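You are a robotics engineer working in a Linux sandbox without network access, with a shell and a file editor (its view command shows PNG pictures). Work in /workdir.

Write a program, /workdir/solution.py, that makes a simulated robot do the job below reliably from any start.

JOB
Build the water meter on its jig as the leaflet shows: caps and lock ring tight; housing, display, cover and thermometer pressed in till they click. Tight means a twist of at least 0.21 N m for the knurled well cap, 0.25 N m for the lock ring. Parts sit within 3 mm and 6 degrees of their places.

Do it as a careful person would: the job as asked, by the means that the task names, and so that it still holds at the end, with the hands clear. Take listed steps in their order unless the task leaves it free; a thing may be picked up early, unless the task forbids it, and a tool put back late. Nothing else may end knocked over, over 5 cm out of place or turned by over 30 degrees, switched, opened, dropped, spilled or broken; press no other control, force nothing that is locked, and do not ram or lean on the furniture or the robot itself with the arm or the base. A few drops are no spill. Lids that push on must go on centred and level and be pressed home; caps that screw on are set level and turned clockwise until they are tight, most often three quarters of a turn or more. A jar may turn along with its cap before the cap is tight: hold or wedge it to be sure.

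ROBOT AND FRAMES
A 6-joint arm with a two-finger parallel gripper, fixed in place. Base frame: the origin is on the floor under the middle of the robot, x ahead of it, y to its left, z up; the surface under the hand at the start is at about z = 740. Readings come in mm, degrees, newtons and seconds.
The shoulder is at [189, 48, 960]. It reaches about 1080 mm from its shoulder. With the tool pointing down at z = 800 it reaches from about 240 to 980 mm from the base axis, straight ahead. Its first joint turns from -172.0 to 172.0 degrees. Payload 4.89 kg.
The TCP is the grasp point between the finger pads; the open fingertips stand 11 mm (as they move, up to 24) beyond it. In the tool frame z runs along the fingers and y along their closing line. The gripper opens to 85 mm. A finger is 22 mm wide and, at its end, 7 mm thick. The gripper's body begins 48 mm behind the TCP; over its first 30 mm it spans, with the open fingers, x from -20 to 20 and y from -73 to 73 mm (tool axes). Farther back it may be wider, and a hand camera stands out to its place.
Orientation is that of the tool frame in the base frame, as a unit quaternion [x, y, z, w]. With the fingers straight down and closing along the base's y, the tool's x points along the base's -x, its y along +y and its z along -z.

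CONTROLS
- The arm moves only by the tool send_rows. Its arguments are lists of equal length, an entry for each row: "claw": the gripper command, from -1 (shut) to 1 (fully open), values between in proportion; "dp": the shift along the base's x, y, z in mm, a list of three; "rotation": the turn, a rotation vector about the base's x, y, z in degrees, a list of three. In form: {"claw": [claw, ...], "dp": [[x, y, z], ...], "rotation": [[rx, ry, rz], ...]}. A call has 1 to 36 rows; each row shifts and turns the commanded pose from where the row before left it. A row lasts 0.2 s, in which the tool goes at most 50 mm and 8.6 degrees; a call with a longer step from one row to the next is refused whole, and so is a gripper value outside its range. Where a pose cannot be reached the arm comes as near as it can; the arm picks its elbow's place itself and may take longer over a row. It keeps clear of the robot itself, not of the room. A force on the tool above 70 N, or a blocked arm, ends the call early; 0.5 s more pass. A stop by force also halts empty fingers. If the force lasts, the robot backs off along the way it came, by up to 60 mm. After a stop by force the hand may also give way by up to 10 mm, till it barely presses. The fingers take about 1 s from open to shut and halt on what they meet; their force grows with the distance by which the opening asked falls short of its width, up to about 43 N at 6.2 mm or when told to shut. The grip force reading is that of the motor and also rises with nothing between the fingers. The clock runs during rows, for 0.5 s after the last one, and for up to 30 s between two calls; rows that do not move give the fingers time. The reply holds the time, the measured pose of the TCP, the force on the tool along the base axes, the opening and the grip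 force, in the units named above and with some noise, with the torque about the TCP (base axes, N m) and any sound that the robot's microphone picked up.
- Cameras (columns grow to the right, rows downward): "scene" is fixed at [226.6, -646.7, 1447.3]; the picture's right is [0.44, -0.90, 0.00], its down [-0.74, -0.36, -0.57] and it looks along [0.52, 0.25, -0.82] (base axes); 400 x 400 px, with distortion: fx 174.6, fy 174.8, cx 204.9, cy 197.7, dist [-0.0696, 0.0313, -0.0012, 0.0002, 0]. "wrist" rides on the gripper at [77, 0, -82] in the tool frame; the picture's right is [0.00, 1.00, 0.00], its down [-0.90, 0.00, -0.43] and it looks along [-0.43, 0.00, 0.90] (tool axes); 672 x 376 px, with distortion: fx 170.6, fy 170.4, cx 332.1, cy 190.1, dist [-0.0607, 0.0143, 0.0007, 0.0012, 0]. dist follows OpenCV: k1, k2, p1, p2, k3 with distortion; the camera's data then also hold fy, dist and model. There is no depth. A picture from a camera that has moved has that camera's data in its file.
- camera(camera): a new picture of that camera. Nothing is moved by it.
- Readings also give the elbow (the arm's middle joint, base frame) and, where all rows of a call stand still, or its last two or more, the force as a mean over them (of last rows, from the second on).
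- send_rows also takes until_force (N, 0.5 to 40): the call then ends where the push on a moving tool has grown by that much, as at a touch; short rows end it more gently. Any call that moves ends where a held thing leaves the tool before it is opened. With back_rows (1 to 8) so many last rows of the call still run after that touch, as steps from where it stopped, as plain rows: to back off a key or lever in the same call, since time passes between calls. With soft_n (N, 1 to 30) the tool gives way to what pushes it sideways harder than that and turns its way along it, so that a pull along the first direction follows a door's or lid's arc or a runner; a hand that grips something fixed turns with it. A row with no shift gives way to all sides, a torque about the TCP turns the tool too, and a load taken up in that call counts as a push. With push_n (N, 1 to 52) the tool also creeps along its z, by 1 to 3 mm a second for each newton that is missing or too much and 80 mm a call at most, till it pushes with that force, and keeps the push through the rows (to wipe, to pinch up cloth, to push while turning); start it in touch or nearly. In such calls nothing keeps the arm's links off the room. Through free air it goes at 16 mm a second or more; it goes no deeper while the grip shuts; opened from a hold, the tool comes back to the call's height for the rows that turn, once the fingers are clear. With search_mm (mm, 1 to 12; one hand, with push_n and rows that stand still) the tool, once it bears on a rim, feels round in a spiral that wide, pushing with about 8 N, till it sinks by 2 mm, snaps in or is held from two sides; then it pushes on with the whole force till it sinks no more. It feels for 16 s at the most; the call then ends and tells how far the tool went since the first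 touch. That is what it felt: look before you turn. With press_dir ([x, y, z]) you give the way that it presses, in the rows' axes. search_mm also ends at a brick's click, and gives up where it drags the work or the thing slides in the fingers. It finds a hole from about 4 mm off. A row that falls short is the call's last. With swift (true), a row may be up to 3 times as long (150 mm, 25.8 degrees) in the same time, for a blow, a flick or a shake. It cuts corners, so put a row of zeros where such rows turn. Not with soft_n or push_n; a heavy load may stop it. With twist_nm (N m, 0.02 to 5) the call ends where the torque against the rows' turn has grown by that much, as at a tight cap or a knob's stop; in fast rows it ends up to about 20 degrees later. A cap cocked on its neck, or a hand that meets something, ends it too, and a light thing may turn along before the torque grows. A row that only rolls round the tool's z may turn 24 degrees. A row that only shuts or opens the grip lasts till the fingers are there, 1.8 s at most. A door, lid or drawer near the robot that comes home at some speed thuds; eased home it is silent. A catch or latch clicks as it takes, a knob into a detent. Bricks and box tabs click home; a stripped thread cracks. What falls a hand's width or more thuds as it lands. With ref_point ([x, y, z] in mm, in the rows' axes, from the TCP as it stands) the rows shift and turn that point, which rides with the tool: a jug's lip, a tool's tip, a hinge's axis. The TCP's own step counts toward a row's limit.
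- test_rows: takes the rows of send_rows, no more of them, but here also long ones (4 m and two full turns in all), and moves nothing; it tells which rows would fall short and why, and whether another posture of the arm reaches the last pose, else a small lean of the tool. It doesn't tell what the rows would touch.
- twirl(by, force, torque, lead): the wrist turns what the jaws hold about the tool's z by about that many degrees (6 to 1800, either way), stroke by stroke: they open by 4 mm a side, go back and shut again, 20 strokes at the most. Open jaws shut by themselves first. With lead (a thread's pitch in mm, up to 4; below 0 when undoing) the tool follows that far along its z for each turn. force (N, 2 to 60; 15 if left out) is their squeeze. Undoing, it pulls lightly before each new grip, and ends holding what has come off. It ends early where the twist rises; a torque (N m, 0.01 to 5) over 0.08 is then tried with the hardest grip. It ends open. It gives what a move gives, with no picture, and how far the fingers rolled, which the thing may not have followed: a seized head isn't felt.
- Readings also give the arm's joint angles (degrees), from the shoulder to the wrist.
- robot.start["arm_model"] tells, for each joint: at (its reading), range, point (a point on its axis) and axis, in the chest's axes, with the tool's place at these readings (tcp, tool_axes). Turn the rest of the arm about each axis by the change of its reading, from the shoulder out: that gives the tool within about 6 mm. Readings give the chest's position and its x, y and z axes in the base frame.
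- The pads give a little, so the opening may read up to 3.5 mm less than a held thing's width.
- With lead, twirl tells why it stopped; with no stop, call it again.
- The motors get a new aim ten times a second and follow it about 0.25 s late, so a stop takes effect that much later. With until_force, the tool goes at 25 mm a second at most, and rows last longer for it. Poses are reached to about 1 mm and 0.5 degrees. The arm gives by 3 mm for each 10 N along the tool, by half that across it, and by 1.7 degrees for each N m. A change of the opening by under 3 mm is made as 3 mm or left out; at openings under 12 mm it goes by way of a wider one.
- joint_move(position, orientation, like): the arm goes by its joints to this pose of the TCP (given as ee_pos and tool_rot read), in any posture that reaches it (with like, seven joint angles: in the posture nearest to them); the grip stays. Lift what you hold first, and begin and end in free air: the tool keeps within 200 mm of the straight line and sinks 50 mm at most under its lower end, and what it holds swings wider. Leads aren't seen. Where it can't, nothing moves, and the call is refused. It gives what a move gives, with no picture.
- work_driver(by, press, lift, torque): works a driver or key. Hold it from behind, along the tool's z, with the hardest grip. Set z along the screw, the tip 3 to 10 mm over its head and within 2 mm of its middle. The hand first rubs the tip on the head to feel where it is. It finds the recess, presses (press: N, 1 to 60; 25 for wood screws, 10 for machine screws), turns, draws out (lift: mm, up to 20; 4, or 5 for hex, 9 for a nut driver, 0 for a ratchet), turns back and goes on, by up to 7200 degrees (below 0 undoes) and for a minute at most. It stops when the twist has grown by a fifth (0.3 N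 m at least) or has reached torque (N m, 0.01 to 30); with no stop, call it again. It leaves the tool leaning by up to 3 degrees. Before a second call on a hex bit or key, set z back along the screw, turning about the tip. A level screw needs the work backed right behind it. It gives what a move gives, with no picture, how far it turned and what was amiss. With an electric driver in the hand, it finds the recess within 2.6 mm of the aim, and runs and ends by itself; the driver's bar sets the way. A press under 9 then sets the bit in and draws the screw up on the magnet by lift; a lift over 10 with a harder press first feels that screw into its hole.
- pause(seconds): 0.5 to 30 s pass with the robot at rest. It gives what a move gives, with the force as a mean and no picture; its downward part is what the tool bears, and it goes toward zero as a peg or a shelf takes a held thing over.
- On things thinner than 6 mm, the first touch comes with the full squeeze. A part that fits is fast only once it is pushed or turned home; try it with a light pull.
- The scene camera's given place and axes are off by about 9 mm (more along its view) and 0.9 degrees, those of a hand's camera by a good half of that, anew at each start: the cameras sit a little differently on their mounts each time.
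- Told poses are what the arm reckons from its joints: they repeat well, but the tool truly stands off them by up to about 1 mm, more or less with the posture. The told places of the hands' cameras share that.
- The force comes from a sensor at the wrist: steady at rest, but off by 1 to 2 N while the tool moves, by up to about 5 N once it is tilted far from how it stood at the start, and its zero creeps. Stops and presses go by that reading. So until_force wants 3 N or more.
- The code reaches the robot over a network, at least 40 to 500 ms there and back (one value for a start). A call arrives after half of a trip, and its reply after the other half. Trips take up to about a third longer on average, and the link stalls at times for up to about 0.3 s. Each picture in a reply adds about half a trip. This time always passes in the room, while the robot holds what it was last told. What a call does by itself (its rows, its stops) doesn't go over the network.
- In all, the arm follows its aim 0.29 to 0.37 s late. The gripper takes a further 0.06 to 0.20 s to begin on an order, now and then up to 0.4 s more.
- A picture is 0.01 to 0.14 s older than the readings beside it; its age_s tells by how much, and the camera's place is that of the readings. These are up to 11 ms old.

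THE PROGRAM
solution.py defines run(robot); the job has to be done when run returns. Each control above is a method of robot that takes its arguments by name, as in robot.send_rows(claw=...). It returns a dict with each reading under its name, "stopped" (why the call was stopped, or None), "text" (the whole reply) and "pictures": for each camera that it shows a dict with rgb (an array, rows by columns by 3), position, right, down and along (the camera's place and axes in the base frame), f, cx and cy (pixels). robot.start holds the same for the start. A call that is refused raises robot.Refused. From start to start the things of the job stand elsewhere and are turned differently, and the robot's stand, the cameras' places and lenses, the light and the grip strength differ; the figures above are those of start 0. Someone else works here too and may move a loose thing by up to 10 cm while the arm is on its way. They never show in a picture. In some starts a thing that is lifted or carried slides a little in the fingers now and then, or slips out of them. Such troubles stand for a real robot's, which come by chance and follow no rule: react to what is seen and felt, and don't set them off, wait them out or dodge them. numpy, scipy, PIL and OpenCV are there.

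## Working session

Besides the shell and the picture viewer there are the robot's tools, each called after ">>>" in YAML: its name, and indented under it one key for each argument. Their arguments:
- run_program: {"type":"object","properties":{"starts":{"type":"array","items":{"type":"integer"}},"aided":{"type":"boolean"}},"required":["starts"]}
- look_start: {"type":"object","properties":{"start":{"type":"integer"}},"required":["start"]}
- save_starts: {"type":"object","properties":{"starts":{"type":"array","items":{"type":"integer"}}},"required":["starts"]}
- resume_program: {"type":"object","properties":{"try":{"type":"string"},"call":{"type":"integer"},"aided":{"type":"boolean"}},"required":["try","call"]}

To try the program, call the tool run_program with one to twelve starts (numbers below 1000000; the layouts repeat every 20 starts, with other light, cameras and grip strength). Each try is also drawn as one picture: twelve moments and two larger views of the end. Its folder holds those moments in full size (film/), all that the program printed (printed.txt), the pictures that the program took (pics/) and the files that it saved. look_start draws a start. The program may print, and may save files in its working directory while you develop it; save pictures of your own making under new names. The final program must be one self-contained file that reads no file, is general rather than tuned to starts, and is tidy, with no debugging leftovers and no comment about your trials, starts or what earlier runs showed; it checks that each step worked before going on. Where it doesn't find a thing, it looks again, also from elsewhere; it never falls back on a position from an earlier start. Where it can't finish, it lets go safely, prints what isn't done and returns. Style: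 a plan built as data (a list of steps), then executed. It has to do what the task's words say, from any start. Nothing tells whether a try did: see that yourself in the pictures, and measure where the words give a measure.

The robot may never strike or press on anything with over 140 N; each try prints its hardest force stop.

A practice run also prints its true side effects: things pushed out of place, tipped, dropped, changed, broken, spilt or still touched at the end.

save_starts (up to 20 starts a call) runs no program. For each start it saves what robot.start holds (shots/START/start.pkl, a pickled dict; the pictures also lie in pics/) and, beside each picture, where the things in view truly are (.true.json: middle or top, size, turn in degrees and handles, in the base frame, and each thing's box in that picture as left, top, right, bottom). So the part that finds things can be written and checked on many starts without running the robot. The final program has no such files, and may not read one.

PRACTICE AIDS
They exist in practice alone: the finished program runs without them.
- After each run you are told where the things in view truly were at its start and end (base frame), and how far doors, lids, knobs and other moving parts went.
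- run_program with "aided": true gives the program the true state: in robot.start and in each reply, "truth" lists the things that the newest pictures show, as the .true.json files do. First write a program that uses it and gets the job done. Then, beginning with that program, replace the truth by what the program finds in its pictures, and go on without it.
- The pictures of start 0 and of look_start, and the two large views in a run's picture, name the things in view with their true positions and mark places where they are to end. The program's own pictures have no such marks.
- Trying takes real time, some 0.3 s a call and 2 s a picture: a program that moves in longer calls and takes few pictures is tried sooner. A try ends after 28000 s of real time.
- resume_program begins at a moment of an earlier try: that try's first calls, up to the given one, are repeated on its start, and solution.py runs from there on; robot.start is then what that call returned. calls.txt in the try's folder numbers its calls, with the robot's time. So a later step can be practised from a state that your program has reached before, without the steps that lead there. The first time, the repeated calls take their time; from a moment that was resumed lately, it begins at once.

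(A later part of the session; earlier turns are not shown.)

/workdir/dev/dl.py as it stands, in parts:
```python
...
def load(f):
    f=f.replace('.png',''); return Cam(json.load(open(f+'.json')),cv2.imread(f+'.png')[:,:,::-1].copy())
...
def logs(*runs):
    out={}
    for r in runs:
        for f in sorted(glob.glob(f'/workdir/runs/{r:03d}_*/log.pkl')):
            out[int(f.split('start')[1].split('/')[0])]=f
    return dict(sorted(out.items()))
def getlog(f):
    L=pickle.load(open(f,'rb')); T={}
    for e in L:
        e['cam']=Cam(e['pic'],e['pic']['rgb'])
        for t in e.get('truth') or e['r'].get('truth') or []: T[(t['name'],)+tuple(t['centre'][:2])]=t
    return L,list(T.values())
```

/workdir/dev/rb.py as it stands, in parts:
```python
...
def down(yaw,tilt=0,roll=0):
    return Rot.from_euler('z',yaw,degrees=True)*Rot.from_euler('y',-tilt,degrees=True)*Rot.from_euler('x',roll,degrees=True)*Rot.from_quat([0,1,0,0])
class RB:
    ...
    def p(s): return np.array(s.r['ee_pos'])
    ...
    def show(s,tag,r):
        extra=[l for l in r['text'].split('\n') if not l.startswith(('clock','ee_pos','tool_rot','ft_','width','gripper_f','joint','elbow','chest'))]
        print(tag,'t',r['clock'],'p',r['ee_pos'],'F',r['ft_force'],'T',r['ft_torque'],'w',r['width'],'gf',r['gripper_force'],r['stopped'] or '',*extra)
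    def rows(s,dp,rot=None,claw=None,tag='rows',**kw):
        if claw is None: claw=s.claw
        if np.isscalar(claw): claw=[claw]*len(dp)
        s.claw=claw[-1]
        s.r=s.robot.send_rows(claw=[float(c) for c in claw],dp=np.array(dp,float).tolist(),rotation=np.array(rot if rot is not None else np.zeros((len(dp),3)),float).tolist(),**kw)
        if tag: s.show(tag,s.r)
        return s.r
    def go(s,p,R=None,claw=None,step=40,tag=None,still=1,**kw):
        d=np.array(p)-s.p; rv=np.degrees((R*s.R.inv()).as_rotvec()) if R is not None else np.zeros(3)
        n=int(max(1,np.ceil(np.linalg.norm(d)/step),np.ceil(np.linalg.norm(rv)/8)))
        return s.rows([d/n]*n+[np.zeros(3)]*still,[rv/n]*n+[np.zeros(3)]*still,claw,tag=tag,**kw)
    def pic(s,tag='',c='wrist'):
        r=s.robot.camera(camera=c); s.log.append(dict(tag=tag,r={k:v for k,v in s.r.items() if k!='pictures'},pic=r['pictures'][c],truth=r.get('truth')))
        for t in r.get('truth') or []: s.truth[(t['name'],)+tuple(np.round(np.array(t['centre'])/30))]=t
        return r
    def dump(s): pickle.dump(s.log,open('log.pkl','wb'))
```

```bash
cd /workdir/dev; cat src/c_vision.py; cat t2.py rb.py collect.py vt.py
```

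```text
# ---------------------------------------------------------------- pictures

# Colour names as ranges of hue (degrees), saturation and brightness.
PAINTS = {
    "brass": ((15, 60), (0.2, 1), (0.1, 1)), "orange": ((0, 28), (0.55, 1), (0.25, 1)),
    "red": ((-25, 12), (0.3, 1), (0.2, 1)), "yellow": ((38, 68), (0.45, 1), (0.3, 1)),
    "green": ((105, 165), (0.3, 1), (0.15, 1)), "blue": ((208, 242), (0.55, 1), (0.15, 1)),
    "purple": ((255, 320), (0.2, 1), (0.15, 1)), "pale": ((0, 360), (0, 0.3), (0.5, 1)),
    "light": ((0, 360), (0, 0.25), (0.4, 1)), "grey": ((0, 360), (0, 0.33), (0.15, 1)),
    "dark": ((0, 360), (0, 1), (0, 0.4)), "mat": ((190, 230), (0.27, 1), (0.15, 1)),
}


class Slack(NamedTuple):
    """How far a fit may plausibly shift and turn a pose, along its frame's axes."""
    shift: tuple
    turn: tuple
    axes: np.ndarray = np.eye(3)


STANDING = Slack((5, 5, 0), (0, 0, 10))
LOOSE = Slack((5, 5, 3), (15, 15, 15))


class Camera:
    """The correction to a camera's told pose, shared by all its pictures."""

    def __init__(self):
        self.mount = Pose()


class View:
    """One picture, with the hand's pose and opening if the fingers show in it."""

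    def __init__(self, picture, camera, hand=None, width=85):
        axes = np.array([picture["right"], picture["down"], picture["along"]], float).T
        self.told = Pose(picture["position"], Rotation.from_matrix(axes).as_matrix())
        self.focal = np.array([picture["f"], picture.get("fy", picture["f"])])
        self.centre = np.array([picture["cx"], picture["cy"]])
        self.dist = picture.get("dist", np.zeros(5))
        self.camera, self.hand, self.width = camera, hand, width
        self.rgb = cv2.GaussianBlur(np.asarray(picture["rgb"], np.float32) / 255, (0, 0), 0.6)
        self.paints = {}

    @property
    def pose(self):
        return self.told @ self.camera.mount

    def project(self, points):
        q = self.pose.inverse(points)
        xy = q[..., :2] / np.maximum(q[..., 2:], 1e-3)
        x, y = xy[..., 0], xy[..., 1]
        r2 = x * x + y * y
        k1, k2, p1, p2, k3 = self.dist
        radial = 1 + r2 * (k1 + r2 * (k2 + r2 * k3))
        bent = np.stack([x * radial + 2 * p1 * x * y + p2 * (r2 + 2 * x * x),
                         y * radial + 2 * p2 * x * y + p1 * (r2 + 2 * y * y)], -1)
        return np.where(r2[..., None] < 6, bent * self.focal + self.centre, -99)

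    def sample(self, image, pixels, how=cv2.INTER_LINEAR):
        pixels = np.asarray(pixels, np.float32)
        if pixels.ndim == 2:
            return self.sample(image, pixels[:, None], how)[:, 0]
        return cv2.remap(image, pixels, None, how)

    @cached_property
    def clear(self):
        """One where the picture shows the room, zero on the hand and along the border."""
        mask = np.zeros(self.rgb.shape[:2], np.uint8)
        mask[3:-3, 3:-3] = 1
        for solid in hand_solids(self.width)[:-2] if self.hand else ():
            pixels = self.project(self.hand(skin((solid,), 4)[0]))
            if (pixels[:, 0] > -99).any():
                hull = cv2.convexHull(pixels[pixels[:, 0] > -99].astype(np.int32))
                cv2.fillPoly(mask, [hull], 0)
                cv2.polylines(mask, [hull], True, 0, 6)
        return mask.astype(np.float32)

    @cached_property
    def grain(self):
        """The usual difference between neighbouring pixels."""
        return 0.004 + np.median(np.linalg.norm(np.diff(self.rgb[:200], axis=1), axis=2))

    def shows(self, points):
        return self.sample(self.clear, self.project(points)) > 0.99

    def paint(self, name):
        """For each pixel, how well (0 to 1) it has the named colour."""
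        if name not in self.paints:
            hue, saturation, value = cv2.split(cv2.cvtColor(self.rgb, cv2.COLOR_RGB2HSV))
            hues, saturations, values = PAINTS[name]
            misses = [(np.abs(wrap(hue - np.mean(hues))) - (hues[1] - hues[0]) / 2) / 10,
                      (saturations[0] - saturation) / 0.1, (saturation - saturations[1]) / 0.1,
                      (values[0] - value) / 0.1, (value - values[1]) / 0.1]
            self.paints[name] = np.clip(1 - np.max(misses, 0), 0, 1).astype(np.float32)
        return self.paints[name]

    def edges(self, kind, pose, span, cover=()):
        """Looks up to `span` pixels to both sides of the model's edges for the picture's.

        Gives the edge points, each one's movement in the picture per mm, the offset of the edge
        found, and how distinct that is. `cover` lists (solids, pose) that may be in front.
        """
        eye = pose.inverse(self.pose.p)
        step = max(np.linalg.norm(eye) / 90, kind.radius / 25)
        points, ways = outline(kind.solids, eye, round(step * 2) / 2)
        points, ways = pose(points), ways @ pose.R.T
        seen = self.shows(points) if len(points) else np.zeros(0, bool)
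        for solids, place in cover:
            seen &= ~hidden(solids, place.inverse(points), place.inverse(self.pose.p))
        points, ways = points[seen], ways[seen]
        if not len(points):
            return points, points, np.zeros(0), np.zeros(0)
        pixels = self.project(points)
        slopes = self.project(points[:, None] + 0.1 * np.eye(3)) - pixels[:, None]
        along = unit(np.einsum("nk,nkj->nj", ways, slopes))
        across = along[:, ::-1] * (-1, 1)
        stops = np.arange(-span - 1, span + 1.01, 0.5)
        lines = pixels[:, None] + stops[:, None] * across[:, None]
        left, middle, right = (self.sample(self.rgb, lines + s * along[:, None], cv2.INTER_CUBIC)
                               for s in (-1, 0, 1))
        profile = (left + 2 * middle + right) / 4
        rise = np.linalg.norm(profile[:, 2:] - profile[:, :-2], axis=2)
        drift = np.linalg.norm(right - left, axis=2)[:, 2:-2] / 2
        before, peak, after = rise[:, :-2], rise[:, 1:-1], rise[:, 2:]
        offsets = stops[2:-2] + 0.25 * (before - after) / np.minimum(before - 2 * peak + after, -1e-9)
        quality = np.maximum(peak ** 2 - drift ** 2, 0) / (peak ** 2 + drift ** 2 + (2.5 * self.grain) ** 2)
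        quality *= (peak >= before) & (peak >= after)
        merit = quality * peak ** 0.3 * np.exp(-0.5 * (stops[2:-2] / span) ** 2)
        best = np.arange(len(points)), merit.argmax(1)
        return (points, 10 * np.einsum("nkj,nj->nk", slopes, across),
                np.clip(offsets[best], -span - 1, span + 1), quality[best])

    def colour_match(self, kind, pose, cover=()):
        """For the model's painted points in sight, how well the picture has their colour."""
        points, normals, paints = skin(kind.solids, max(2, round(kind.radius / 6)))
        eye = pose.inverse(self.pose.p)
        facing = (unit(eye - points) * normals).sum(1)
        seen = (paints != "") & (facing > 0.25) & ~hidden(kind.solids, points + 0.2 * normals, eye)
        points = pose(points)
        seen &= self.shows(points)
        for solids, place in cover:
            seen &= ~hidden(solids, place.inverse(points), place.inverse(self.pose.p))
        return np.concatenate([self.sample(self.paint(name), self.project(points[seen & (paints == name)]))
                               for name in set(paints[seen])] + [np.zeros(0)])


# ---------------------------------------------------------------- fitting models

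def robust_solve(jacobian, offsets, quality, sigma, drift, softness):
    """The step that best meets the offsets, given a prior that `drift` is within `sigma`."""
    prior = 1 / np.maximum(sigma, 1e-4) ** 2
    step = np.zeros(len(prior))
    for _ in range(5):
        weight = 3 * quality / (1 + ((offsets - jacobian @ step) / softness) ** 2)
        step = np.linalg.solve((jacobian.T * weight) @ jacobian + np.diag(prior),
                               jacobian.T @ (weight * offsets) - prior * drift)
    return step


def twist_rows(points, slopes, about, axes):
    return np.c_[slopes @ axes, np.radians(np.cross(points - about, slopes)) @ axes]


def fit(kind, pose, views, slack, spans=(3, 2, 1.5, 1), cover=()):
    """Moves a pose until the model's edges lie on those of the pictures."""
    drift = np.zeros(6)
    for span in spans:
        points, slopes, offsets, quality = map(
            np.concatenate, zip(*(view.edges(kind, pose, span, cover) for view in views)))
        middle = pose(Z * kind.height / 2)
        step = robust_solve(twist_rows(points, slopes, middle, slack.axes), offsets, quality,
                            np.r_[slack.shift, slack.turn], drift, span / 3)
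        pose = pose.turned(slack.axes @ step[3:], middle) + slack.axes @ step[:3]
        drift += step
    return pose


def match(kind, pose, views, cover=()):
    """How well (0 to 1) the pictures bear out this pose, by edges and by colours."""
    _, _, offsets, quality = map(np.concatenate, zip(*(v.edges(kind, pose, 1.5, cover) for v in views)))
    colours = np.concatenate([view.colour_match(kind, pose, cover) for view in views])
    if len(offsets) < 10 or len(colours) < 3:
        return 0.0
    return float(np.mean(quality * np.exp(-0.5 * (offsets / 0.7) ** 2)) * colours.mean())


def calibrate(camera, things, views, spans):
    """Fits the camera's mount together with the poses of (kind, pose) pairs, which it returns."""
    kinds, poses = [list(column) for column in zip(*things)]
    sigma = np.r_[4, 4, 4, 0.6, 0.6, 0.6, np.tile((9, 9, 1, 0, 0, 9), len(kinds))]
    drift = np.r_[camera.mount.p, turn_of(camera.mount.R), np.zeros(6 * len(kinds))]
    for span in spans:
        rows = []
        for (k, kind), view in product(enumerate(kinds), views):
            points, slopes, offsets, quality = view.edges(kind, poses[k], span)
            jacobian = np.zeros((len(points), len(sigma)))
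            jacobian[:, :6] = -twist_rows(points, slopes, view.pose.p, view.pose.R)
            jacobian[:, 6 * k + 6:6 * k + 12] = twist_rows(points, slopes, poses[k].p, np.eye(3))
            rows.append((jacobian, offsets, quality))
        step = robust_solve(*map(np.concatenate, zip(*rows)), sigma, drift, span / 3)
        drift += step
        camera.mount = camera.mount @ Pose(step[:3], turn(step[3:6]))
        poses = [pose.turned(s[3:], pose.p) + s[:3] for pose, s in zip(poses, step[6:].reshape(-1, 6))]
    return poses


def level_grid(frame, half, step):
    xs, ys = (np.arange(-h, h + step / 2, step) for h in half)
    return frame(np.dstack([*np.meshgrid(xs, ys), np.zeros((len(ys), len(xs)))]))


def face_kernels(solid, yaw, step):
    """Correlation kernels for a solid's top: its rim's directions (doubled angles) and its face."""
    reach = int(np.linalg.norm(solid.half) / step) + 2
    xy = level_grid(Pose(yaw=-yaw), (reach * step,) * 2, step)[..., :2]
    face = inside(solid.half, xy) & ~(inside(solid.hole, xy) if solid.hole else False)
    rim = np.zeros(face.shape, complex)
    for half in filter(None, (solid.half, solid.hole if "h" in solid.edges else ())):
        points, normals = (a @ turn(Z * yaw).T for a in loop(half, step / 2))
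        columns, rows = np.round(points[:, :2] / step + reach).astype(int).T
        np.add.at(rim, (rows, columns), (normals[:, 0] + 1j * normals[:, 1]) ** 2)
    rim /= np.abs(rim).sum()
    return [k.astype(np.float32) for k in (rim.real, rim.imag, face / face.sum())]


def propose(solid, views, frame, half, yaws, count, step=1.5, rim_share=1.0):
    """The likeliest poses, within `half` of a level frame, for a solid's top to be seen at."""
    grid = level_grid(frame + Z * solid.z[1], half, step)
    layers, total = np.zeros((3, *grid.shape[:2]), np.float32), 1e-9
    for view in views:
        pixels = view.project(grid)
        to_eye = view.pose.p - grid
        weight = cv2.erode(view.sample(view.clear, pixels), np.ones((3, 3)))
        weight *= (100 * unit(to_eye)[..., 2] / np.linalg.norm(to_eye, axis=2)) ** 3
        flat = view.sample(view.rgb, pixels)
        gx, gy = (cv2.Sobel(flat, cv2.CV_32F, *d) / 8 for d in ((1, 0), (0, 1)))
        power = (gx * gx + gy * gy).sum(2) + (2 * view.grain) ** 2
        layers += weight * np.array([(gx * gx - gy * gy).sum(2) / power, 2 * (gx * gy).sum(2) / power,
                                     view.sample(view.paint(solid.top), pixels)])
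        total += weight
    layers /= total
    scores = []
    for yaw in yaws:
        a, b, colour = (cv2.filter2D(layer, -1, kernel, borderType=cv2.BORDER_CONSTANT)
                        for layer, kernel in zip(layers, face_kernels(solid, yaw, step)))
        scores.append(colour * (1 - rim_share + rim_share * (a + b)))
    best, which = np.max(scores, 0), np.argmax(scores, 0)
    peaks = np.argwhere((best == maximum_filter(best, 7)) & (best > 0.05))
    peaks = peaks[np.argsort(-best[tuple(peaks.T)])[:count]]
    return [Pose(grid[i, j] - Z * solid.z[1], yaw=frame.yaw + yaws[which[i, j]]) for i, j in peaks]

from vt import *
import time,sys,ba
out={}
for s,f in dl.logs(7,8).items():
    L,T=dl.getlog(f);cam=Camera();V=mkviews(L,cam);t0=time.time()
    hv=[v for v in V if v.tag=='hover'];fr=Pose((*(hv[0].pose.p[:2]+np.array([.707,-.707])*110),740),yaw=-135)
    seeds=propose(JIG.solids[0],hv,fr,(250,200),np.arange(-24,25,4),5,3)
    c=[fit(JIG,p,hv,Slack((9,9,0),(0,0,5))) for p in seeds];sc=[match(JIG,p,hv) for p in c];jig=c[np.argmax(sc)]
    vs=V[2:]
    jig,=calibrate(cam,[(JIG,jig)],vs,(6,5,4,3,2,1.5,1))
    m1=np.r_[cam.mount.p,turn_of(cam.mount.R)];j1=jig
    tr=[]
    for k,x in((WHITE_TRAY,300),(DARK_TRAY,-300)):
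        seeds=propose(k.solids[0]._replace(top=k.solids[1].top,hole=()),vs,jig+jig.R@(x,-60,0),(270,230),np.arange(-24,25,2),3,3)
        c=[fit(k,p,vs,STANDING) for p in seeds];sc2=[match(k,p,vs) for p in c];tr.append((k,c[np.argmax(sc2)],max(sc2)))
    jig,a,b=calibrate(cam,[(JIG,jig)]+[t[:2] for t in tr],vs,(2,1.5,1))
    m2=np.r_[cam.mount.p,turn_of(cam.mount.R)]
    tj=[t['centre'] for t in T if 'jig' in t['name']]
    print(s,np.round(sorted(sc)[::-1][:2],2),'jig',j1.p,jig.p,round(jig.yaw,2),tj,'trays',[np.r_[jig.inverse(p.p),p.yaw,t[2]].round(1).tolist() for p,t in zip((a,b),tr)],round(time.time()-t0))
    print('    ',m1,m2,end=' ')
    if len(sys.argv)>1: ba.calib([e['cam'] for e in L[2:]])
    else: print()
    out[s]=(m2,jig.p,jig.yaw,a.p,a.yaw,b.p,b.yaw)
pickle.dump(out,open('cal.pkl','wb'))
import numpy as np, time, pickle
from scipy.spatial.transform import Rotation as Rot
def down(yaw,tilt=0,roll=0):
    return Rot.from_euler('z',yaw,degrees=True)*Rot.from_euler('y',-tilt,degrees=True)*Rot.from_euler('x',roll,degrees=True)*Rot.from_quat([0,1,0,0])
class RB:
    def __init__(s,robot):
        s.robot=robot; s.r=robot.start; s.claw=1 if s.r.get('width',85)>84 else -1; s.log=[]; s.truth={}
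        if 'pictures' in s.r and s.r['pictures'] and 'ee_pos' in s.r: s.log.append(dict(tag='start',r={k:v for k,v in s.r.items() if k!='pictures'},pic=s.r['pictures'].get('wrist')))
    @property
    def p(s): return np.array(s.r['ee_pos'])
    @property
    def R(s): return Rot.from_quat(s.r['tool_rot'])
    def show(s,tag,r):
        extra=[l for l in r['text'].split('\n') if not l.startswith(('clock','ee_pos','tool_rot','ft_','width','gripper_f','joint','elbow','chest'))]
        print(tag,'t',r['clock'],'p',r['ee_pos'],'F',r['ft_force'],'T',r['ft_torque'],'w',r['width'],'gf',r['gripper_force'],r['stopped'] or '',*extra)
    def rows(s,dp,rot=None,claw=None,tag='rows',**kw):
        if claw is None: claw=s.claw
        if np.isscalar(claw): claw=[claw]*len(dp)
        s.claw=claw[-1]
        s.r=s.robot.send_rows(claw=[float(c) for c in claw],dp=np.array(dp,float).tolist(),rotation=np.array(rot if rot is not None else np.zeros((len(dp),3)),float).tolist(),**kw)
        if tag: s.show(tag,s.r)
        return s.r
    def go(s,p,R=None,claw=None,step=40,tag=None,still=1,**kw):
        d=np.array(p)-s.p; rv=np.degrees((R*s.R.inv()).as_rotvec()) if R is not None else np.zeros(3)
        n=int(max(1,np.ceil(np.linalg.norm(d)/step),np.ceil(np.linalg.norm(rv)/8)))
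        return s.rows([d/n]*n+[np.zeros(3)]*still,[rv/n]*n+[np.zeros(3)]*still,claw,tag=tag,**kw)
    def pic(s,tag='',c='wrist'):
        r=s.robot.camera(camera=c); s.log.append(dict(tag=tag,r={k:v for k,v in s.r.items() if k!='pictures'},pic=r['pictures'][c],truth=r.get('truth')))
        for t in r.get('truth') or []: s.truth[(t['name'],)+tuple(np.round(np.array(t['centre'])/30))]=t
        return r
    def dump(s): pickle.dump(s.log,open('log.pkl','wb'))
import sys; sys.path.insert(0,'/workdir/dev')
from rb import *
from dl import Cam
from bench_test import bench
def run(robot):
    b=RB(robot); t0=time.time()
    c,w,h,a,_=bench([Cam(p,p['rgb']) for p in robot.start['pictures'].values()])
    f=np.array([.7071,-.7071,0]); l=np.array([.7071,.7071,0]); Z=np.array([0,0,1.])
    J=np.r_[c,0]-f*(55 if h<700 else -70)
    def view(x,y,z,yaw,tilt,tag):
        R=down(-45+yaw,tilt); cam=J-l*x+f*y+Z*z; p=cam-R.apply([77,0,-82])
        w=p-R.apply([0,0,142])-[60,0,0]; r=np.hypot(*w[:2])
        if r>880: p[:2]-=w[:2]/r*(r-880)
        b.go(p,R); b.pic(tag)
    view(0,-110,1090,0,0,'hover')
    for x,y in((150,-150),(350,-150),(350,-10),(150,-10)): view(x,y,945,0,0,'survey')
    view(50,-50,925,60,0,'cal'); view(60,-90,880,40,30,'cal'); view(0,-10,920,0,0,'cal'); view(-60,-90,880,-40,30,'cal'); view(-50,-50,925,-60,0,'cal')
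    for x,y in((-150,-10),(-350,-10),(-350,-150),(-150,-150)): view(x,y,945,0,0,'survey')
    b.dump(); print('real',time.time()-t0,time.strftime('%X'))
import S, dl, numpy as np, cv2, pickle
from S import *
np.set_printoptions(precision=2,suppress=True,linewidth=170)
MOUNT=Pose((77,0,-82),Rotation.from_matrix(np.array([[0,1,0],[-.9028,0,-.43],[-.43,0,.9028]]).T).as_matrix())
def mkviews(L,cam):
    out=[]
    for e in L:
        v=View(e['pic'],cam,None,e['r']['width']); v.hand=v.told@MOUNT.inverse; v.tag=e['tag']; v.raw=e['pic']['rgb']; out.append(v)
    return out
def crop(v,P,size,res,things=(),up=(.7,-.7,.3),raw=True):
    P=np.array(P,float);d=unit(P-v.pose.p);u=unit(np.cross(d,up));w=np.cross(d,u)
    a,b=np.meshgrid(np.arange(-size/2,size/2,res),np.arange(-size/2,size/2,res))
    im=v.sample(v.raw if hasattr(v,'raw') else (v.rgb*255).astype(np.uint8),v.project(P+a[...,None]*u+b[...,None]*w),cv2.INTER_CUBIC).copy()
    for kind,pose in things:
        pts=pose(outline(kind.solids,pose.inverse(v.pose.p),1.5)[0]);r=pts-v.pose.p;q=v.pose.p+r*(((P-v.pose.p)@d)/(r@d))[:,None]-P
        for x,y in zip((q@u+size/2)/res,(q@w+size/2)/res):
            if 0<=x<im.shape[1]-1 and 0<=y<im.shape[0]-1: im[int(y+.5),int(x+.5)]=(0,255,0) if kind.solids[0].top!='green' else (255,0,255)
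    return im
def label(im,s): cv2.putText(im,str(s),(3,14),0,.45,(255,60,60),1,cv2.LINE_AA);return im
```

View /workdir/start0/pics/000_scene.png

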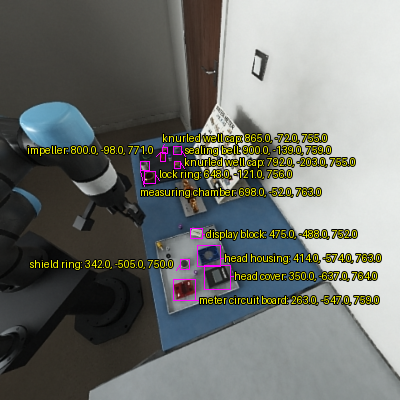

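```bash
cd /workdir/dev; cat dl.py bench_test.py | head -120; ls ../runs | head -30; python -c "
import dl
L,T=dl.getlog(dl.logs(7,8)[0])
for t in T: print(t)
" | cut -c1-260
```

```text
import numpy as np, cv2, json, glob
class Cam:
    def __init__(s,d,rgb=None):
        s.p=np.array(d['position'],float); s.R=np.array([d['right'],d['down'],d['along']],float)
        u,_,v=np.linalg.svd(s.R); s.R=u@v
        s.K=np.array([[d['f'],0,d['cx']],[0,d.get('fy',d['f']),d['cy']],[0,0,1.]]); s.D=np.array(d.get('dist',[0]*5),float); s.rgb=rgb
    def proj(s,P):
        P=np.asarray(P,float); q=(P-s.p)@s.R.T; z=np.maximum(q[...,2],1e-3); x=q[...,0]/z; y=q[...,1]/z
        r2=x*x+y*y; k1,k2,p1,p2,k3=s.D; f=1+r2*(k1+r2*(k2+r2*k3))
        xd=x*f+2*p1*x*y+p2*(r2+2*x*x); yd=y*f+p1*(r2+2*y*y)+2*p2*x*y
        return np.stack([xd*s.K[0,0]+s.K[0,2],yd*s.K[1,1]+s.K[1,2]],-1)
    def ray(s,uv):
        uv=np.asarray(uv,float).reshape(-1,1,2)
        n=cv2.undistortPointsIter(uv,s.K,s.D,None,None,(3,50,1e-8)).reshape(-1,2)
        d=np.c_[n,np.ones(len(n))]@s.R; return d/np.linalg.norm(d,axis=1)[:,None]
    def onz(s,uv,z):
        d=s.ray(uv); return s.p+d*((z-s.p[2])/d[:,2])[:,None]
def load(f):
    f=f.replace('.png',''); return Cam(json.load(open(f+'.json')),cv2.imread(f+'.png')[:,:,::-1].copy())
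def tri(cams,uvs):
    A=np.zeros((3,3));b=np.zeros(3)
    for c,uv in zip(cams,uvs):
        d=c.ray(uv)[0];M=np.eye(3)-np.outer(d,d);A+=M;b+=M@c.p
    return np.linalg.solve(A,b)
def plane(c,o,u,v,w,h,res):
    a,b=np.meshgrid(np.arange(int(w/res))*res,np.arange(int(h/res))*res)
    P=np.array(o)+a[...,None]*np.array(u)+b[...,None]*np.array(v); m=c.proj(P).astype(np.float32)
    return cv2.remap(c.rgb,m[...,0],m[...,1],cv2.INTER_CUBIC),m
def save(f,im): cv2.imwrite(f,np.ascontiguousarray(im[:,:,::-1]) if im.ndim==3 else im)
def grid(ims,n):
    h=max(i.shape[0] for i in ims);w=max(i.shape[1] for i in ims)
    ims=[np.pad(i,((0,h-i.shape[0]+2),(0,w-i.shape[1]+2),(0,0))) for i in ims]
    while len(ims)%n: ims.append(ims[0]*0)
    return np.vstack([np.hstack(ims[i:i+n]) for i in range(0,len(ims),n)])
import pickle
from scipy.spatial.transform import Rotation as Rot
def loadlog(run):
    L=pickle.load(open(glob.glob(f'/workdir/runs/{run:03d}_*/log.pkl')[0],'rb'))
    for e in L:
        if e['pic'] is not None: e['cam']=Cam(e['pic'],e['pic']['rgb'])
    return L
def virt(c,P,size,res,up=(0,0,1)):
    """virtual pinhole view centred on P"""
    P=np.array(P,float);d=P-c.p;d/=np.linalg.norm(d)
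    u=np.cross(d,up);u/=np.linalg.norm(u);v=np.cross(d,u)
    w,h=(size,size) if np.isscalar(size) else size
    return plane(c,P-u*w/2-v*h/2,u,v,w,h,res)[0]
def logs(*runs):
    out={}
    for r in runs:
        for f in sorted(glob.glob(f'/workdir/runs/{r:03d}_*/log.pkl')):
            out[int(f.split('start')[1].split('/')[0])]=f
    return dict(sorted(out.items()))
def getlog(f):
    L=pickle.load(open(f,'rb')); T={}
    for e in L:
        e['cam']=Cam(e['pic'],e['pic']['rgb'])
        for t in e.get('truth') or e['r'].get('truth') or []: T[(t['name'],)+tuple(t['centre'][:2])]=t
    return L,list(T.values())
from dl import *
def bench(cams):
    res=5.;o=np.array([-300,-1300,742.]);votes=0
    for c in cams:
        im,m=plane(c,o,(1,0,0),(0,1,0),1800,2200,res)
        a,b=np.meshgrid(np.arange(im.shape[1])*res,np.arange(im.shape[0])*res);q=(o+np.dstack([a,b,0*a])-c.p)@c.R.T
        ok=(q[...,2]>0)&(np.hypot(q[...,0],q[...,1])<2.6*q[...,2])
        h=cv2.cvtColor(cv2.GaussianBlur(im,(0,0),1),cv2.COLOR_RGB2HSV)
        votes=votes|(ok&(h[...,0]>95)&(h[...,0]<115)&(h[...,1]>70)&(h[...,2]>40))
    m=cv2.morphologyEx(votes.astype(np.uint8),cv2.MORPH_OPEN,np.ones((3,3)))
    n,lab,st,_=cv2.connectedComponentsWithStats(cv2.dilate(m,np.ones((5,5))));k=1+st[1:,4].argmax()
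    pts=np.argwhere((lab==k)&(m>0))[:,::-1]*res+o[:2]
    (cx,cy),(w,h),a=cv2.minAreaRect(pts.astype(np.float32))
    if w<h: a+=90;w,h=h,w
    return np.array([cx,cy]),w,h,a%180,(lab==k)*127+m*128
if __name__=='__main__':
  ims=[]
  for s in range(20):
    c,w,h,a,m=bench([load(f'../shots/{s}/pics/000_{n}') for n in('scene','wrist')]);print(s,c.round(),round(w),round(h),round(a));ims.append(np.dstack([m]*3).astype(np.uint8)[::2,::2])
  save('a.png',grid(ims,7))
002_start1
003_start0
004_start20
005_start2
006_start2
007_start0
007_start1
007_start3
007_start4
007_start5
007_start7
008_start11
008_start12
008_start13
008_start14
008_start15
008_start17
008_start19
008_start8
{'name': 'mesh strainer', 'centre': [765.0, -237.0, 763.0], 'size': [15.0, 15.0, 38.0], 'yaw': 34.0, 'tilt': 0, 'foot_top_z': [744.0, 782.0]}
{'name': 'non-return cartridge', 'centre': [814.0, -144.0, 763.0], 'size': [15.0, 15.0, 38.0], 'yaw': -62.0, 'tilt': 0, 'foot_top_z': [744.0, 782.0]}
{'name': 'measuring chamber', 'centre': [698.0, -52.0, 763.0], 'size': [39.0, 39.0, 38.0], 'yaw': -89.0, 'tilt': 0, 'foot_top_z': [744.0, 782.0]}
{'name': 'impeller', 'centre': [800.0, -98.0, 771.0], 'size': [30.0, 27.0, 54.0], 'yaw': -8.0, 'tilt': 0, 'foot_top_z': [744.0, 798.0]}
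{'name': 'drive magnet', 'centre': [340.0, -431.0, 748.0], 'size': [18.0, 18.0, 9.0], 'yaw': -34.0, 'tilt': 0, 'foot_top_z': [744.0, 753.0]}
{'name': 'sealing bell', 'centre': [900.0, -139.0, 759.0], 'size': [50.0, 50.0, 31.0], 'yaw': 39.0, 'tilt': 0, 'foot_top_z': [744.0, 775.0]}
{'name': 'shield ring', 'centre': [342.0, -505.0, 750.0], 'size': [34.0, 34.0, 12.0], 'yaw': 55.0, 'tilt': 0, 'foot_top_z': [744.0, 756.0]}
{'name': 'lithium cell', 'centre': [331.0, -559.0, 757.0], 'size': [14.0, 14.0, 25.0], 'yaw': 44.0, 'tilt': 0, 'foot_top_z': [744.0, 769.0]}
{'name': 'lithium cell', 'centre': [471.0, -413.0, 753.0], 'size': [14.0, 14.0, 25.0], 'yaw': 48.0, 'tilt': 0, 'foot_top_z': [740.0, 765.0]}
{'name': 'meter circuit board', 'centre': [263.0, -547.0, 759.0], 'size': [51.0, 68.0, 11.0], 'yaw': -136.0, 'tilt': 0, 'foot_top_z': [754.0, 765.0]}
{'name': 'knurled well cap', 'centre': [865.0, -72.0, 755.0], 'size': [31.0, 31.0, 22.0], 'yaw': -118.0, 'tilt': 0, 'foot_top_z': [744.0, 766.0]}
{'name': 'knurled well cap', 'centre': [792.0, -203.0, 755.0], 'size': [31.0, 31.0, 22.0], 'yaw': 45.0, 'tilt': 0, 'foot_top_z': [744.0, 766.0]}
{'name': 'lock ring', 'centre': [648.0, -121.0, 756.0], 'size': [59.0, 59.0, 24.0], 'yaw': -138.0, 'tilt': 0, 'foot_top_z': [744.0, 768.0]}
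{'name': 'head housing', 'centre': [414.0, -574.0, 763.0], 'size': [58.0, 78.0, 38.0], 'yaw': -136.0, 'tilt': 0, 'foot_top_z': [744.0, 782.0]}
{'name': 'display block', 'centre': [475.0, -488.0, 752.0], 'size': [44.0, 30.0, 17.0], 'yaw': 98.0, 'tilt': 0, 'foot_top_z': [744.0, 761.0]}
{'name': 'head cover', 'centre': [350.0, -637.0, 764.0], 'size': [58.0, 78.0, 40.0], 'yaw': -136.0, 'tilt': 0, 'foot_top_z': [744.0, 784.0]}
{'name': 'bowl seal', 'centre': [782.0, -1.0, 752.0], 'size': [50.0, 50.0, 5.0], 'yaw': -138.0, 'tilt': 0, 'foot_top_z': [750.0, 755.0]}
{'name': 'plug-in thermometer', 'centre': [360.0, -382.0, 751.0], 'size': [14.0, 14.0, 38.0], 'yaw': -32.0, 'tilt': 90, 'foot_top_z': [744.0, 758.0]}
{'name': 'head parts tray', 'centre': [359.0, -538.0, 748.0], 'size': [270.0, 260.0, 17.0], 'yaw': -136.0, 'tilt': 0, 'foot_top_z': [740.0, 757.0]}
{'name': 'meter body jig', 'centre': [633.0, -371.0, 771.0], 'size': [210.0, 100.0, 62.0], 'yaw': -135.0, 'tilt': 0, 'foot_top_z': [740.0, 802.0]}
{'name': 'water meter leaflet', 'centre': [872.0, -430.0, 873.0], 'size': [420.0, 193.0, 265.0], 'yaw': -135.0, 'tilt': 0, 'foot_top_z': [740.0, 1005.0]}
{'name': 'wet parts tray', 'centre': [771.0, -124.0, 745.0], 'size': [270.0, 260.0, 11.0], 'yaw': -138.0, 'tilt': 0, 'foot_top_z': [740.0, 751.0]}
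```

View /workdir/dev/leaf0.png

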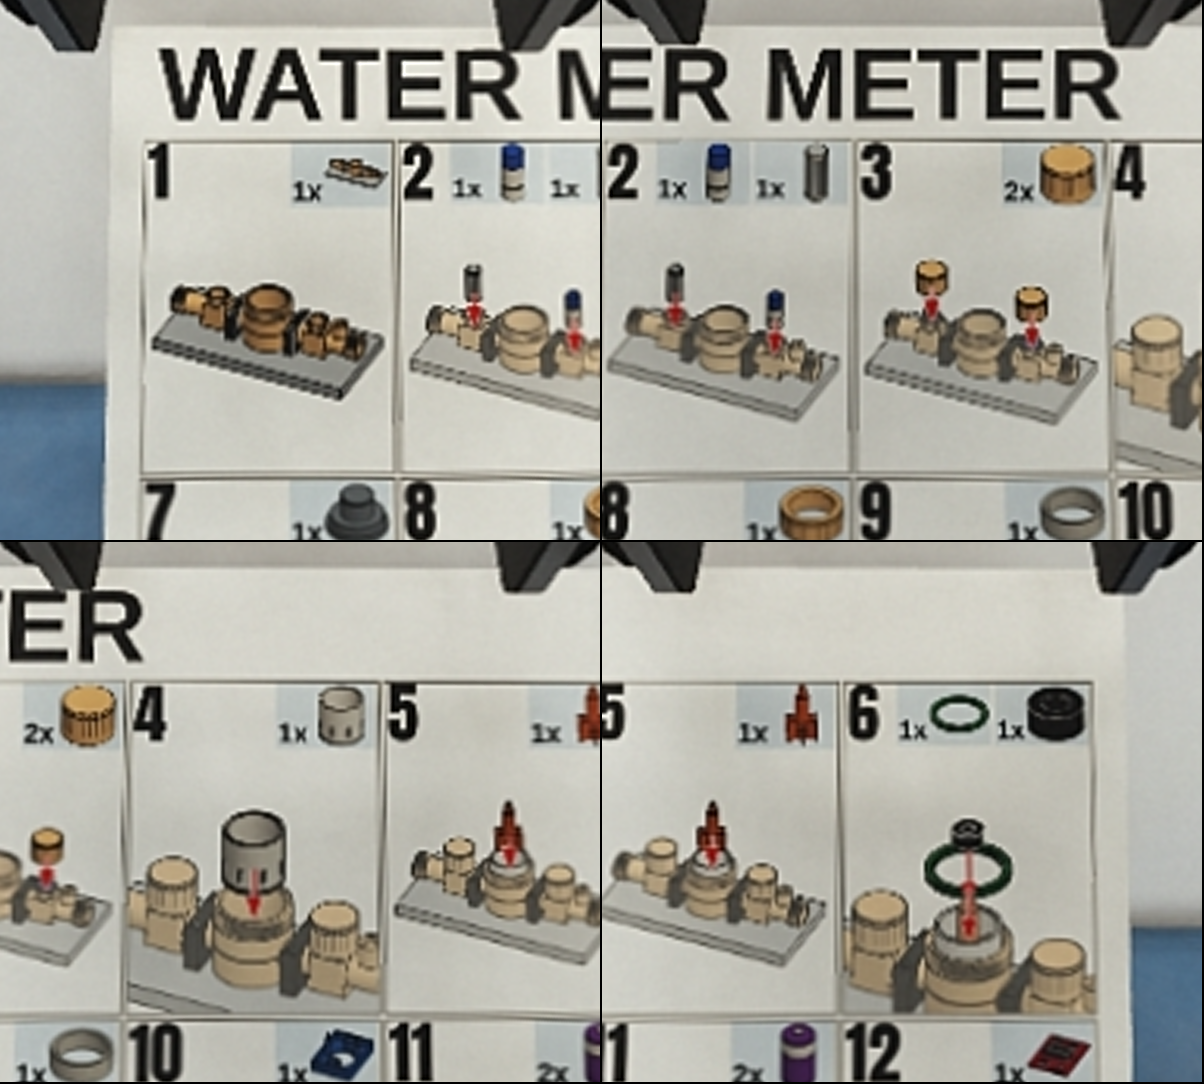

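```bash
cd /workdir/dev; python -c "
import pickle,numpy as np
np.set_printoptions(precision=2,suppress=True,linewidth=170)
for s,v in pickle.load(open('cal.pkl','rb')).items(): print(s,v[0],v[1],round(v[2],2))
"; ls ../runs/007_start0; cat ../runs/007_start0/calls.txt | head -8; python - <<E
import pickle
s=pickle.load(open('/workdir/shots/0/start.pkl','rb'))
print(s.keys()); print(s['arm_model'])
E
```

```text
0 [ 1.25  0.36  2.95 -0.1  -0.07  0.06] [ 633.43 -370.32  740.4 ] -134.99
1 [ 0.13 -2.1  -8.51 -0.23  0.14 -0.21] [ 632.53 -228.82  740.1 ] -134.96
3 [ 0.22  1.01 -0.16 -0.23  0.05 -0.38] [ 526.92 -336.46  740.46] -135.06
4 [ 0.22 -0.28  7.91 -0.16 -0.38  0.46] [ 668.21 -406.88  739.79] -134.95
5 [-1.27  6.3  11.86 -0.12  0.18  0.11] [ 739.65 -335.42  740.61] -135.04
7 [ 0.7  -3.6   2.9   0.37 -0.02  0.12] [ 597.75 -264.62  739.69] -135.02
8 [-5.01 -1.31  6.3  -0.5  -0.2   0.03] [ 633.51 -371.16  739.89] -135.06
11 [ 5.29  5.69 -0.22  0.43  0.47  0.31] [ 597.12 -194.05  739.94] -135.08
12 [ 0.62  8.1  -3.68  0.23 -0.59 -0.33] [ 563.02 -370.82  739.86] -134.94
13 [-1.   -1.09 -5.96  0.2   0.41 -0.68] [ 667.51 -335.97  740.65] -135.05
14 [-5.84 -2.53 -9.05 -0.2   0.54  0.46] [ 597.46 -264.3   739.03] -135.03
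15 [-3.39 -0.61 -0.99 -0.54  0.12  0.22] [ 668.6  -336.31  740.84] -135.07
17 [-2.18 -3.95 -0.61  0.13 -0.14  0.17] [ 526.43 -265.69  740.02] -135.04
19 [ -3.65  -0.59 -11.04  -0.66   0.02  -0.45] [ 775.02 -299.61  741.2 ] -134.92
calls.txt
film
film.png
log.pkl
pics
printed.txt
solution.py
1 3.0 s send_rows
2 3.3 s camera
3 6.0 s send_rows
4 6.4 s camera
5 8.8 s send_rows
6 9.1 s camera
7 11.3 s send_rows
8 11.6 s camera
dict_keys(['stopped', 'text', 'clock', 'ee_pos', 'tool_rot', 'ft_force', 'ft_torque', 'width', 'gripper_force', 'joint angles', 'elbow', 'chest position', 'chest axes', 'pictures', 'arm_model'])
{'at': [-69.44, -6.55, 0.0, 114.12, 107.6, 90.05, -69.5], 'range': [[-170.0, 170.0], [-95.0, 112.0], [0.0, 0.0], [2.0, 164.0], [-66.0, 273.0], [-170.0, 170.0], [-175.0, 175.0]], 'point': [[60.0, 0.0, 0.0], [189.2, 48.5, 0.0], [189.2, 48.5, 0.0], [49.5, 47.9, 422.2], [180.8, -302.0, 303.9], [299.7, -257.4, 303.9], [334.7, -351.2, 204.0]], 'axis': [[0.0, 0.0, 1.0], [0.9363, 0.3512, 0.0], [0.0, 0.0, 0.0], [0.9363, 0.3512, 0.0], [-0.9363, -0.3512, 0.0], [-0.3512, 0.9363, -0.0006], [-0.0006, -0.0009, -1.0]], 'slides': [False, False, False, False, False, False, False], 'tcp': [334.7, -351.3, 61.9], 'tool_axes': [[-1.0, -0.0011, 0.0006], [-0.0011, 1.0, -0.0009], [-0.0006, -0.0009, -1.0]]}
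```

```bash
cd /workdir/dev; cat > e1.py <<'E'
import sys,os; sys.path.insert(0,'/workdir/dev')
from rb import *
START=int(os.getcwd().split('start')[-1].split('/')[0])
J=np.array([633.43,-370.32,740]); jx=np.array([-.70711,-.70711,0]); jy=np.array([.70711,-.70711,0]); Z=np.array([0,0,1.])
def jp(x,y,z): return J+jx*x+jy*y+Z*z
def claw(w): return w/42.5-1
def fine(b,p,R,n=2,tag='fine'):
    for i in range(n):
        b.go(p,R,still=1); print(tag,np.round(b.p-p,2),np.round(np.degrees((b.R*R.inv()).as_rotvec()),2))
def e_small(b):
    R=down(-45); p=jp(0,-120,100)
    b.go(p+Z*100,R); fine(b,p,R,3)
    for d in ([.3,0,0],[0,.3,0],[0,0,-.3],[0,0,0],[0,0,0],[1,0,0],[0,0,-1]):
        q=b.p; b.rows([d],tag=None); print(d,np.round(b.p-q,2))
    b.robot.pause(seconds=1)
    for w in (85,70,55,40,25,12,0):
        b.go(jp(0,-120,32),R,claw=claw(w),still=4)
        b.rows([[0,0,-1.5]]*20,until_force=3,tag='touch %d'%w)
        r=b.robot.pause(seconds=.6); b.r=r; b.show('   pause',r)
        b.rows([[0,0,10]],tag=None)
    print(b.r['text'])
    b.go(jp(0,-120,80),R,claw=1,still=4); r=b.pic('x'); print({k:v for k,v in r['pictures']['wrist'].items() if k!='rgb'})
def pick(b,xy,z,yaw,w,grip,tag):
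    R=down(yaw); p=np.r_[xy,z]
    b.go(np.r_[b.p[:2],880]); b.go(np.r_[xy,880],R,claw=claw(w)); b.go(p+Z*40,R); b.go(p+Z*40,R); b.pic(tag+' over'); b.go(p,R,tag=tag+' down')
    b.rows([[0,0,0]]*3,claw=claw(grip),tag=tag+' shut'); b.go(np.r_[xy,880],tag=tag+' up'); b.pic(tag+' held')
def e_wells(b):
    for name,xy,x in (('strainer',(765,-237),-56),('cartridge',(814,-144),56)):
        pick(b,xy,744+38+14,-45+90,35,10,name)
        R=down(45); p=jp(x,0,52+38+14+4); b.go(p+Z*40,R); fine(b,p,R,2); b.pic(name+' above')
        b.rows([[0,0,-3]]*20,until_force=4,tag=name+' in'); b.r=b.robot.pause(seconds=.6); b.show('  pause',b.r); b.pic(name+' in')
        b.rows([[0,0,0]]*3,claw=claw(30),tag='open'); b.go(b.p+Z*40); r=b.pic(name+' done'); print([t for t in r['truth'] if name in t['name']])
    for xy,x in (((792,-203),-56),((865,-72),56)):
        pick(b,xy,744+22+9,45,50,0,'cap')
        R=down(45); p=jp(x,0,52+22+9+6); b.go(p+Z*40,R); fine(b,p,R,2); b.pic('cap above')
        b.rows([[0,0,-1.5]]*20,until_force=4,tag='cap on'); b.r=b.robot.pause(seconds=.6); b.show('  pause',b.r); r=b.pic('cap on'); print([t for t in r['truth'] if 'cap' in t['name']])
        b.r=b.robot.twirl(by=900,force=30,torque=0.4,lead=1.5); b.show('twirl',b.r); b.claw=claw(b.r['width'])
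        b.go(b.p+Z*40);  r=b.pic('cap done'); print([t for t in r['truth'] if 'cap' in t['name']])
def run(robot):
    b=RB(robot)
    try: {0:e_small,20:e_wells}[START](b)
    finally: b.dump()
E
cp e1.py ../solution.py
```

```text
(no output)
```

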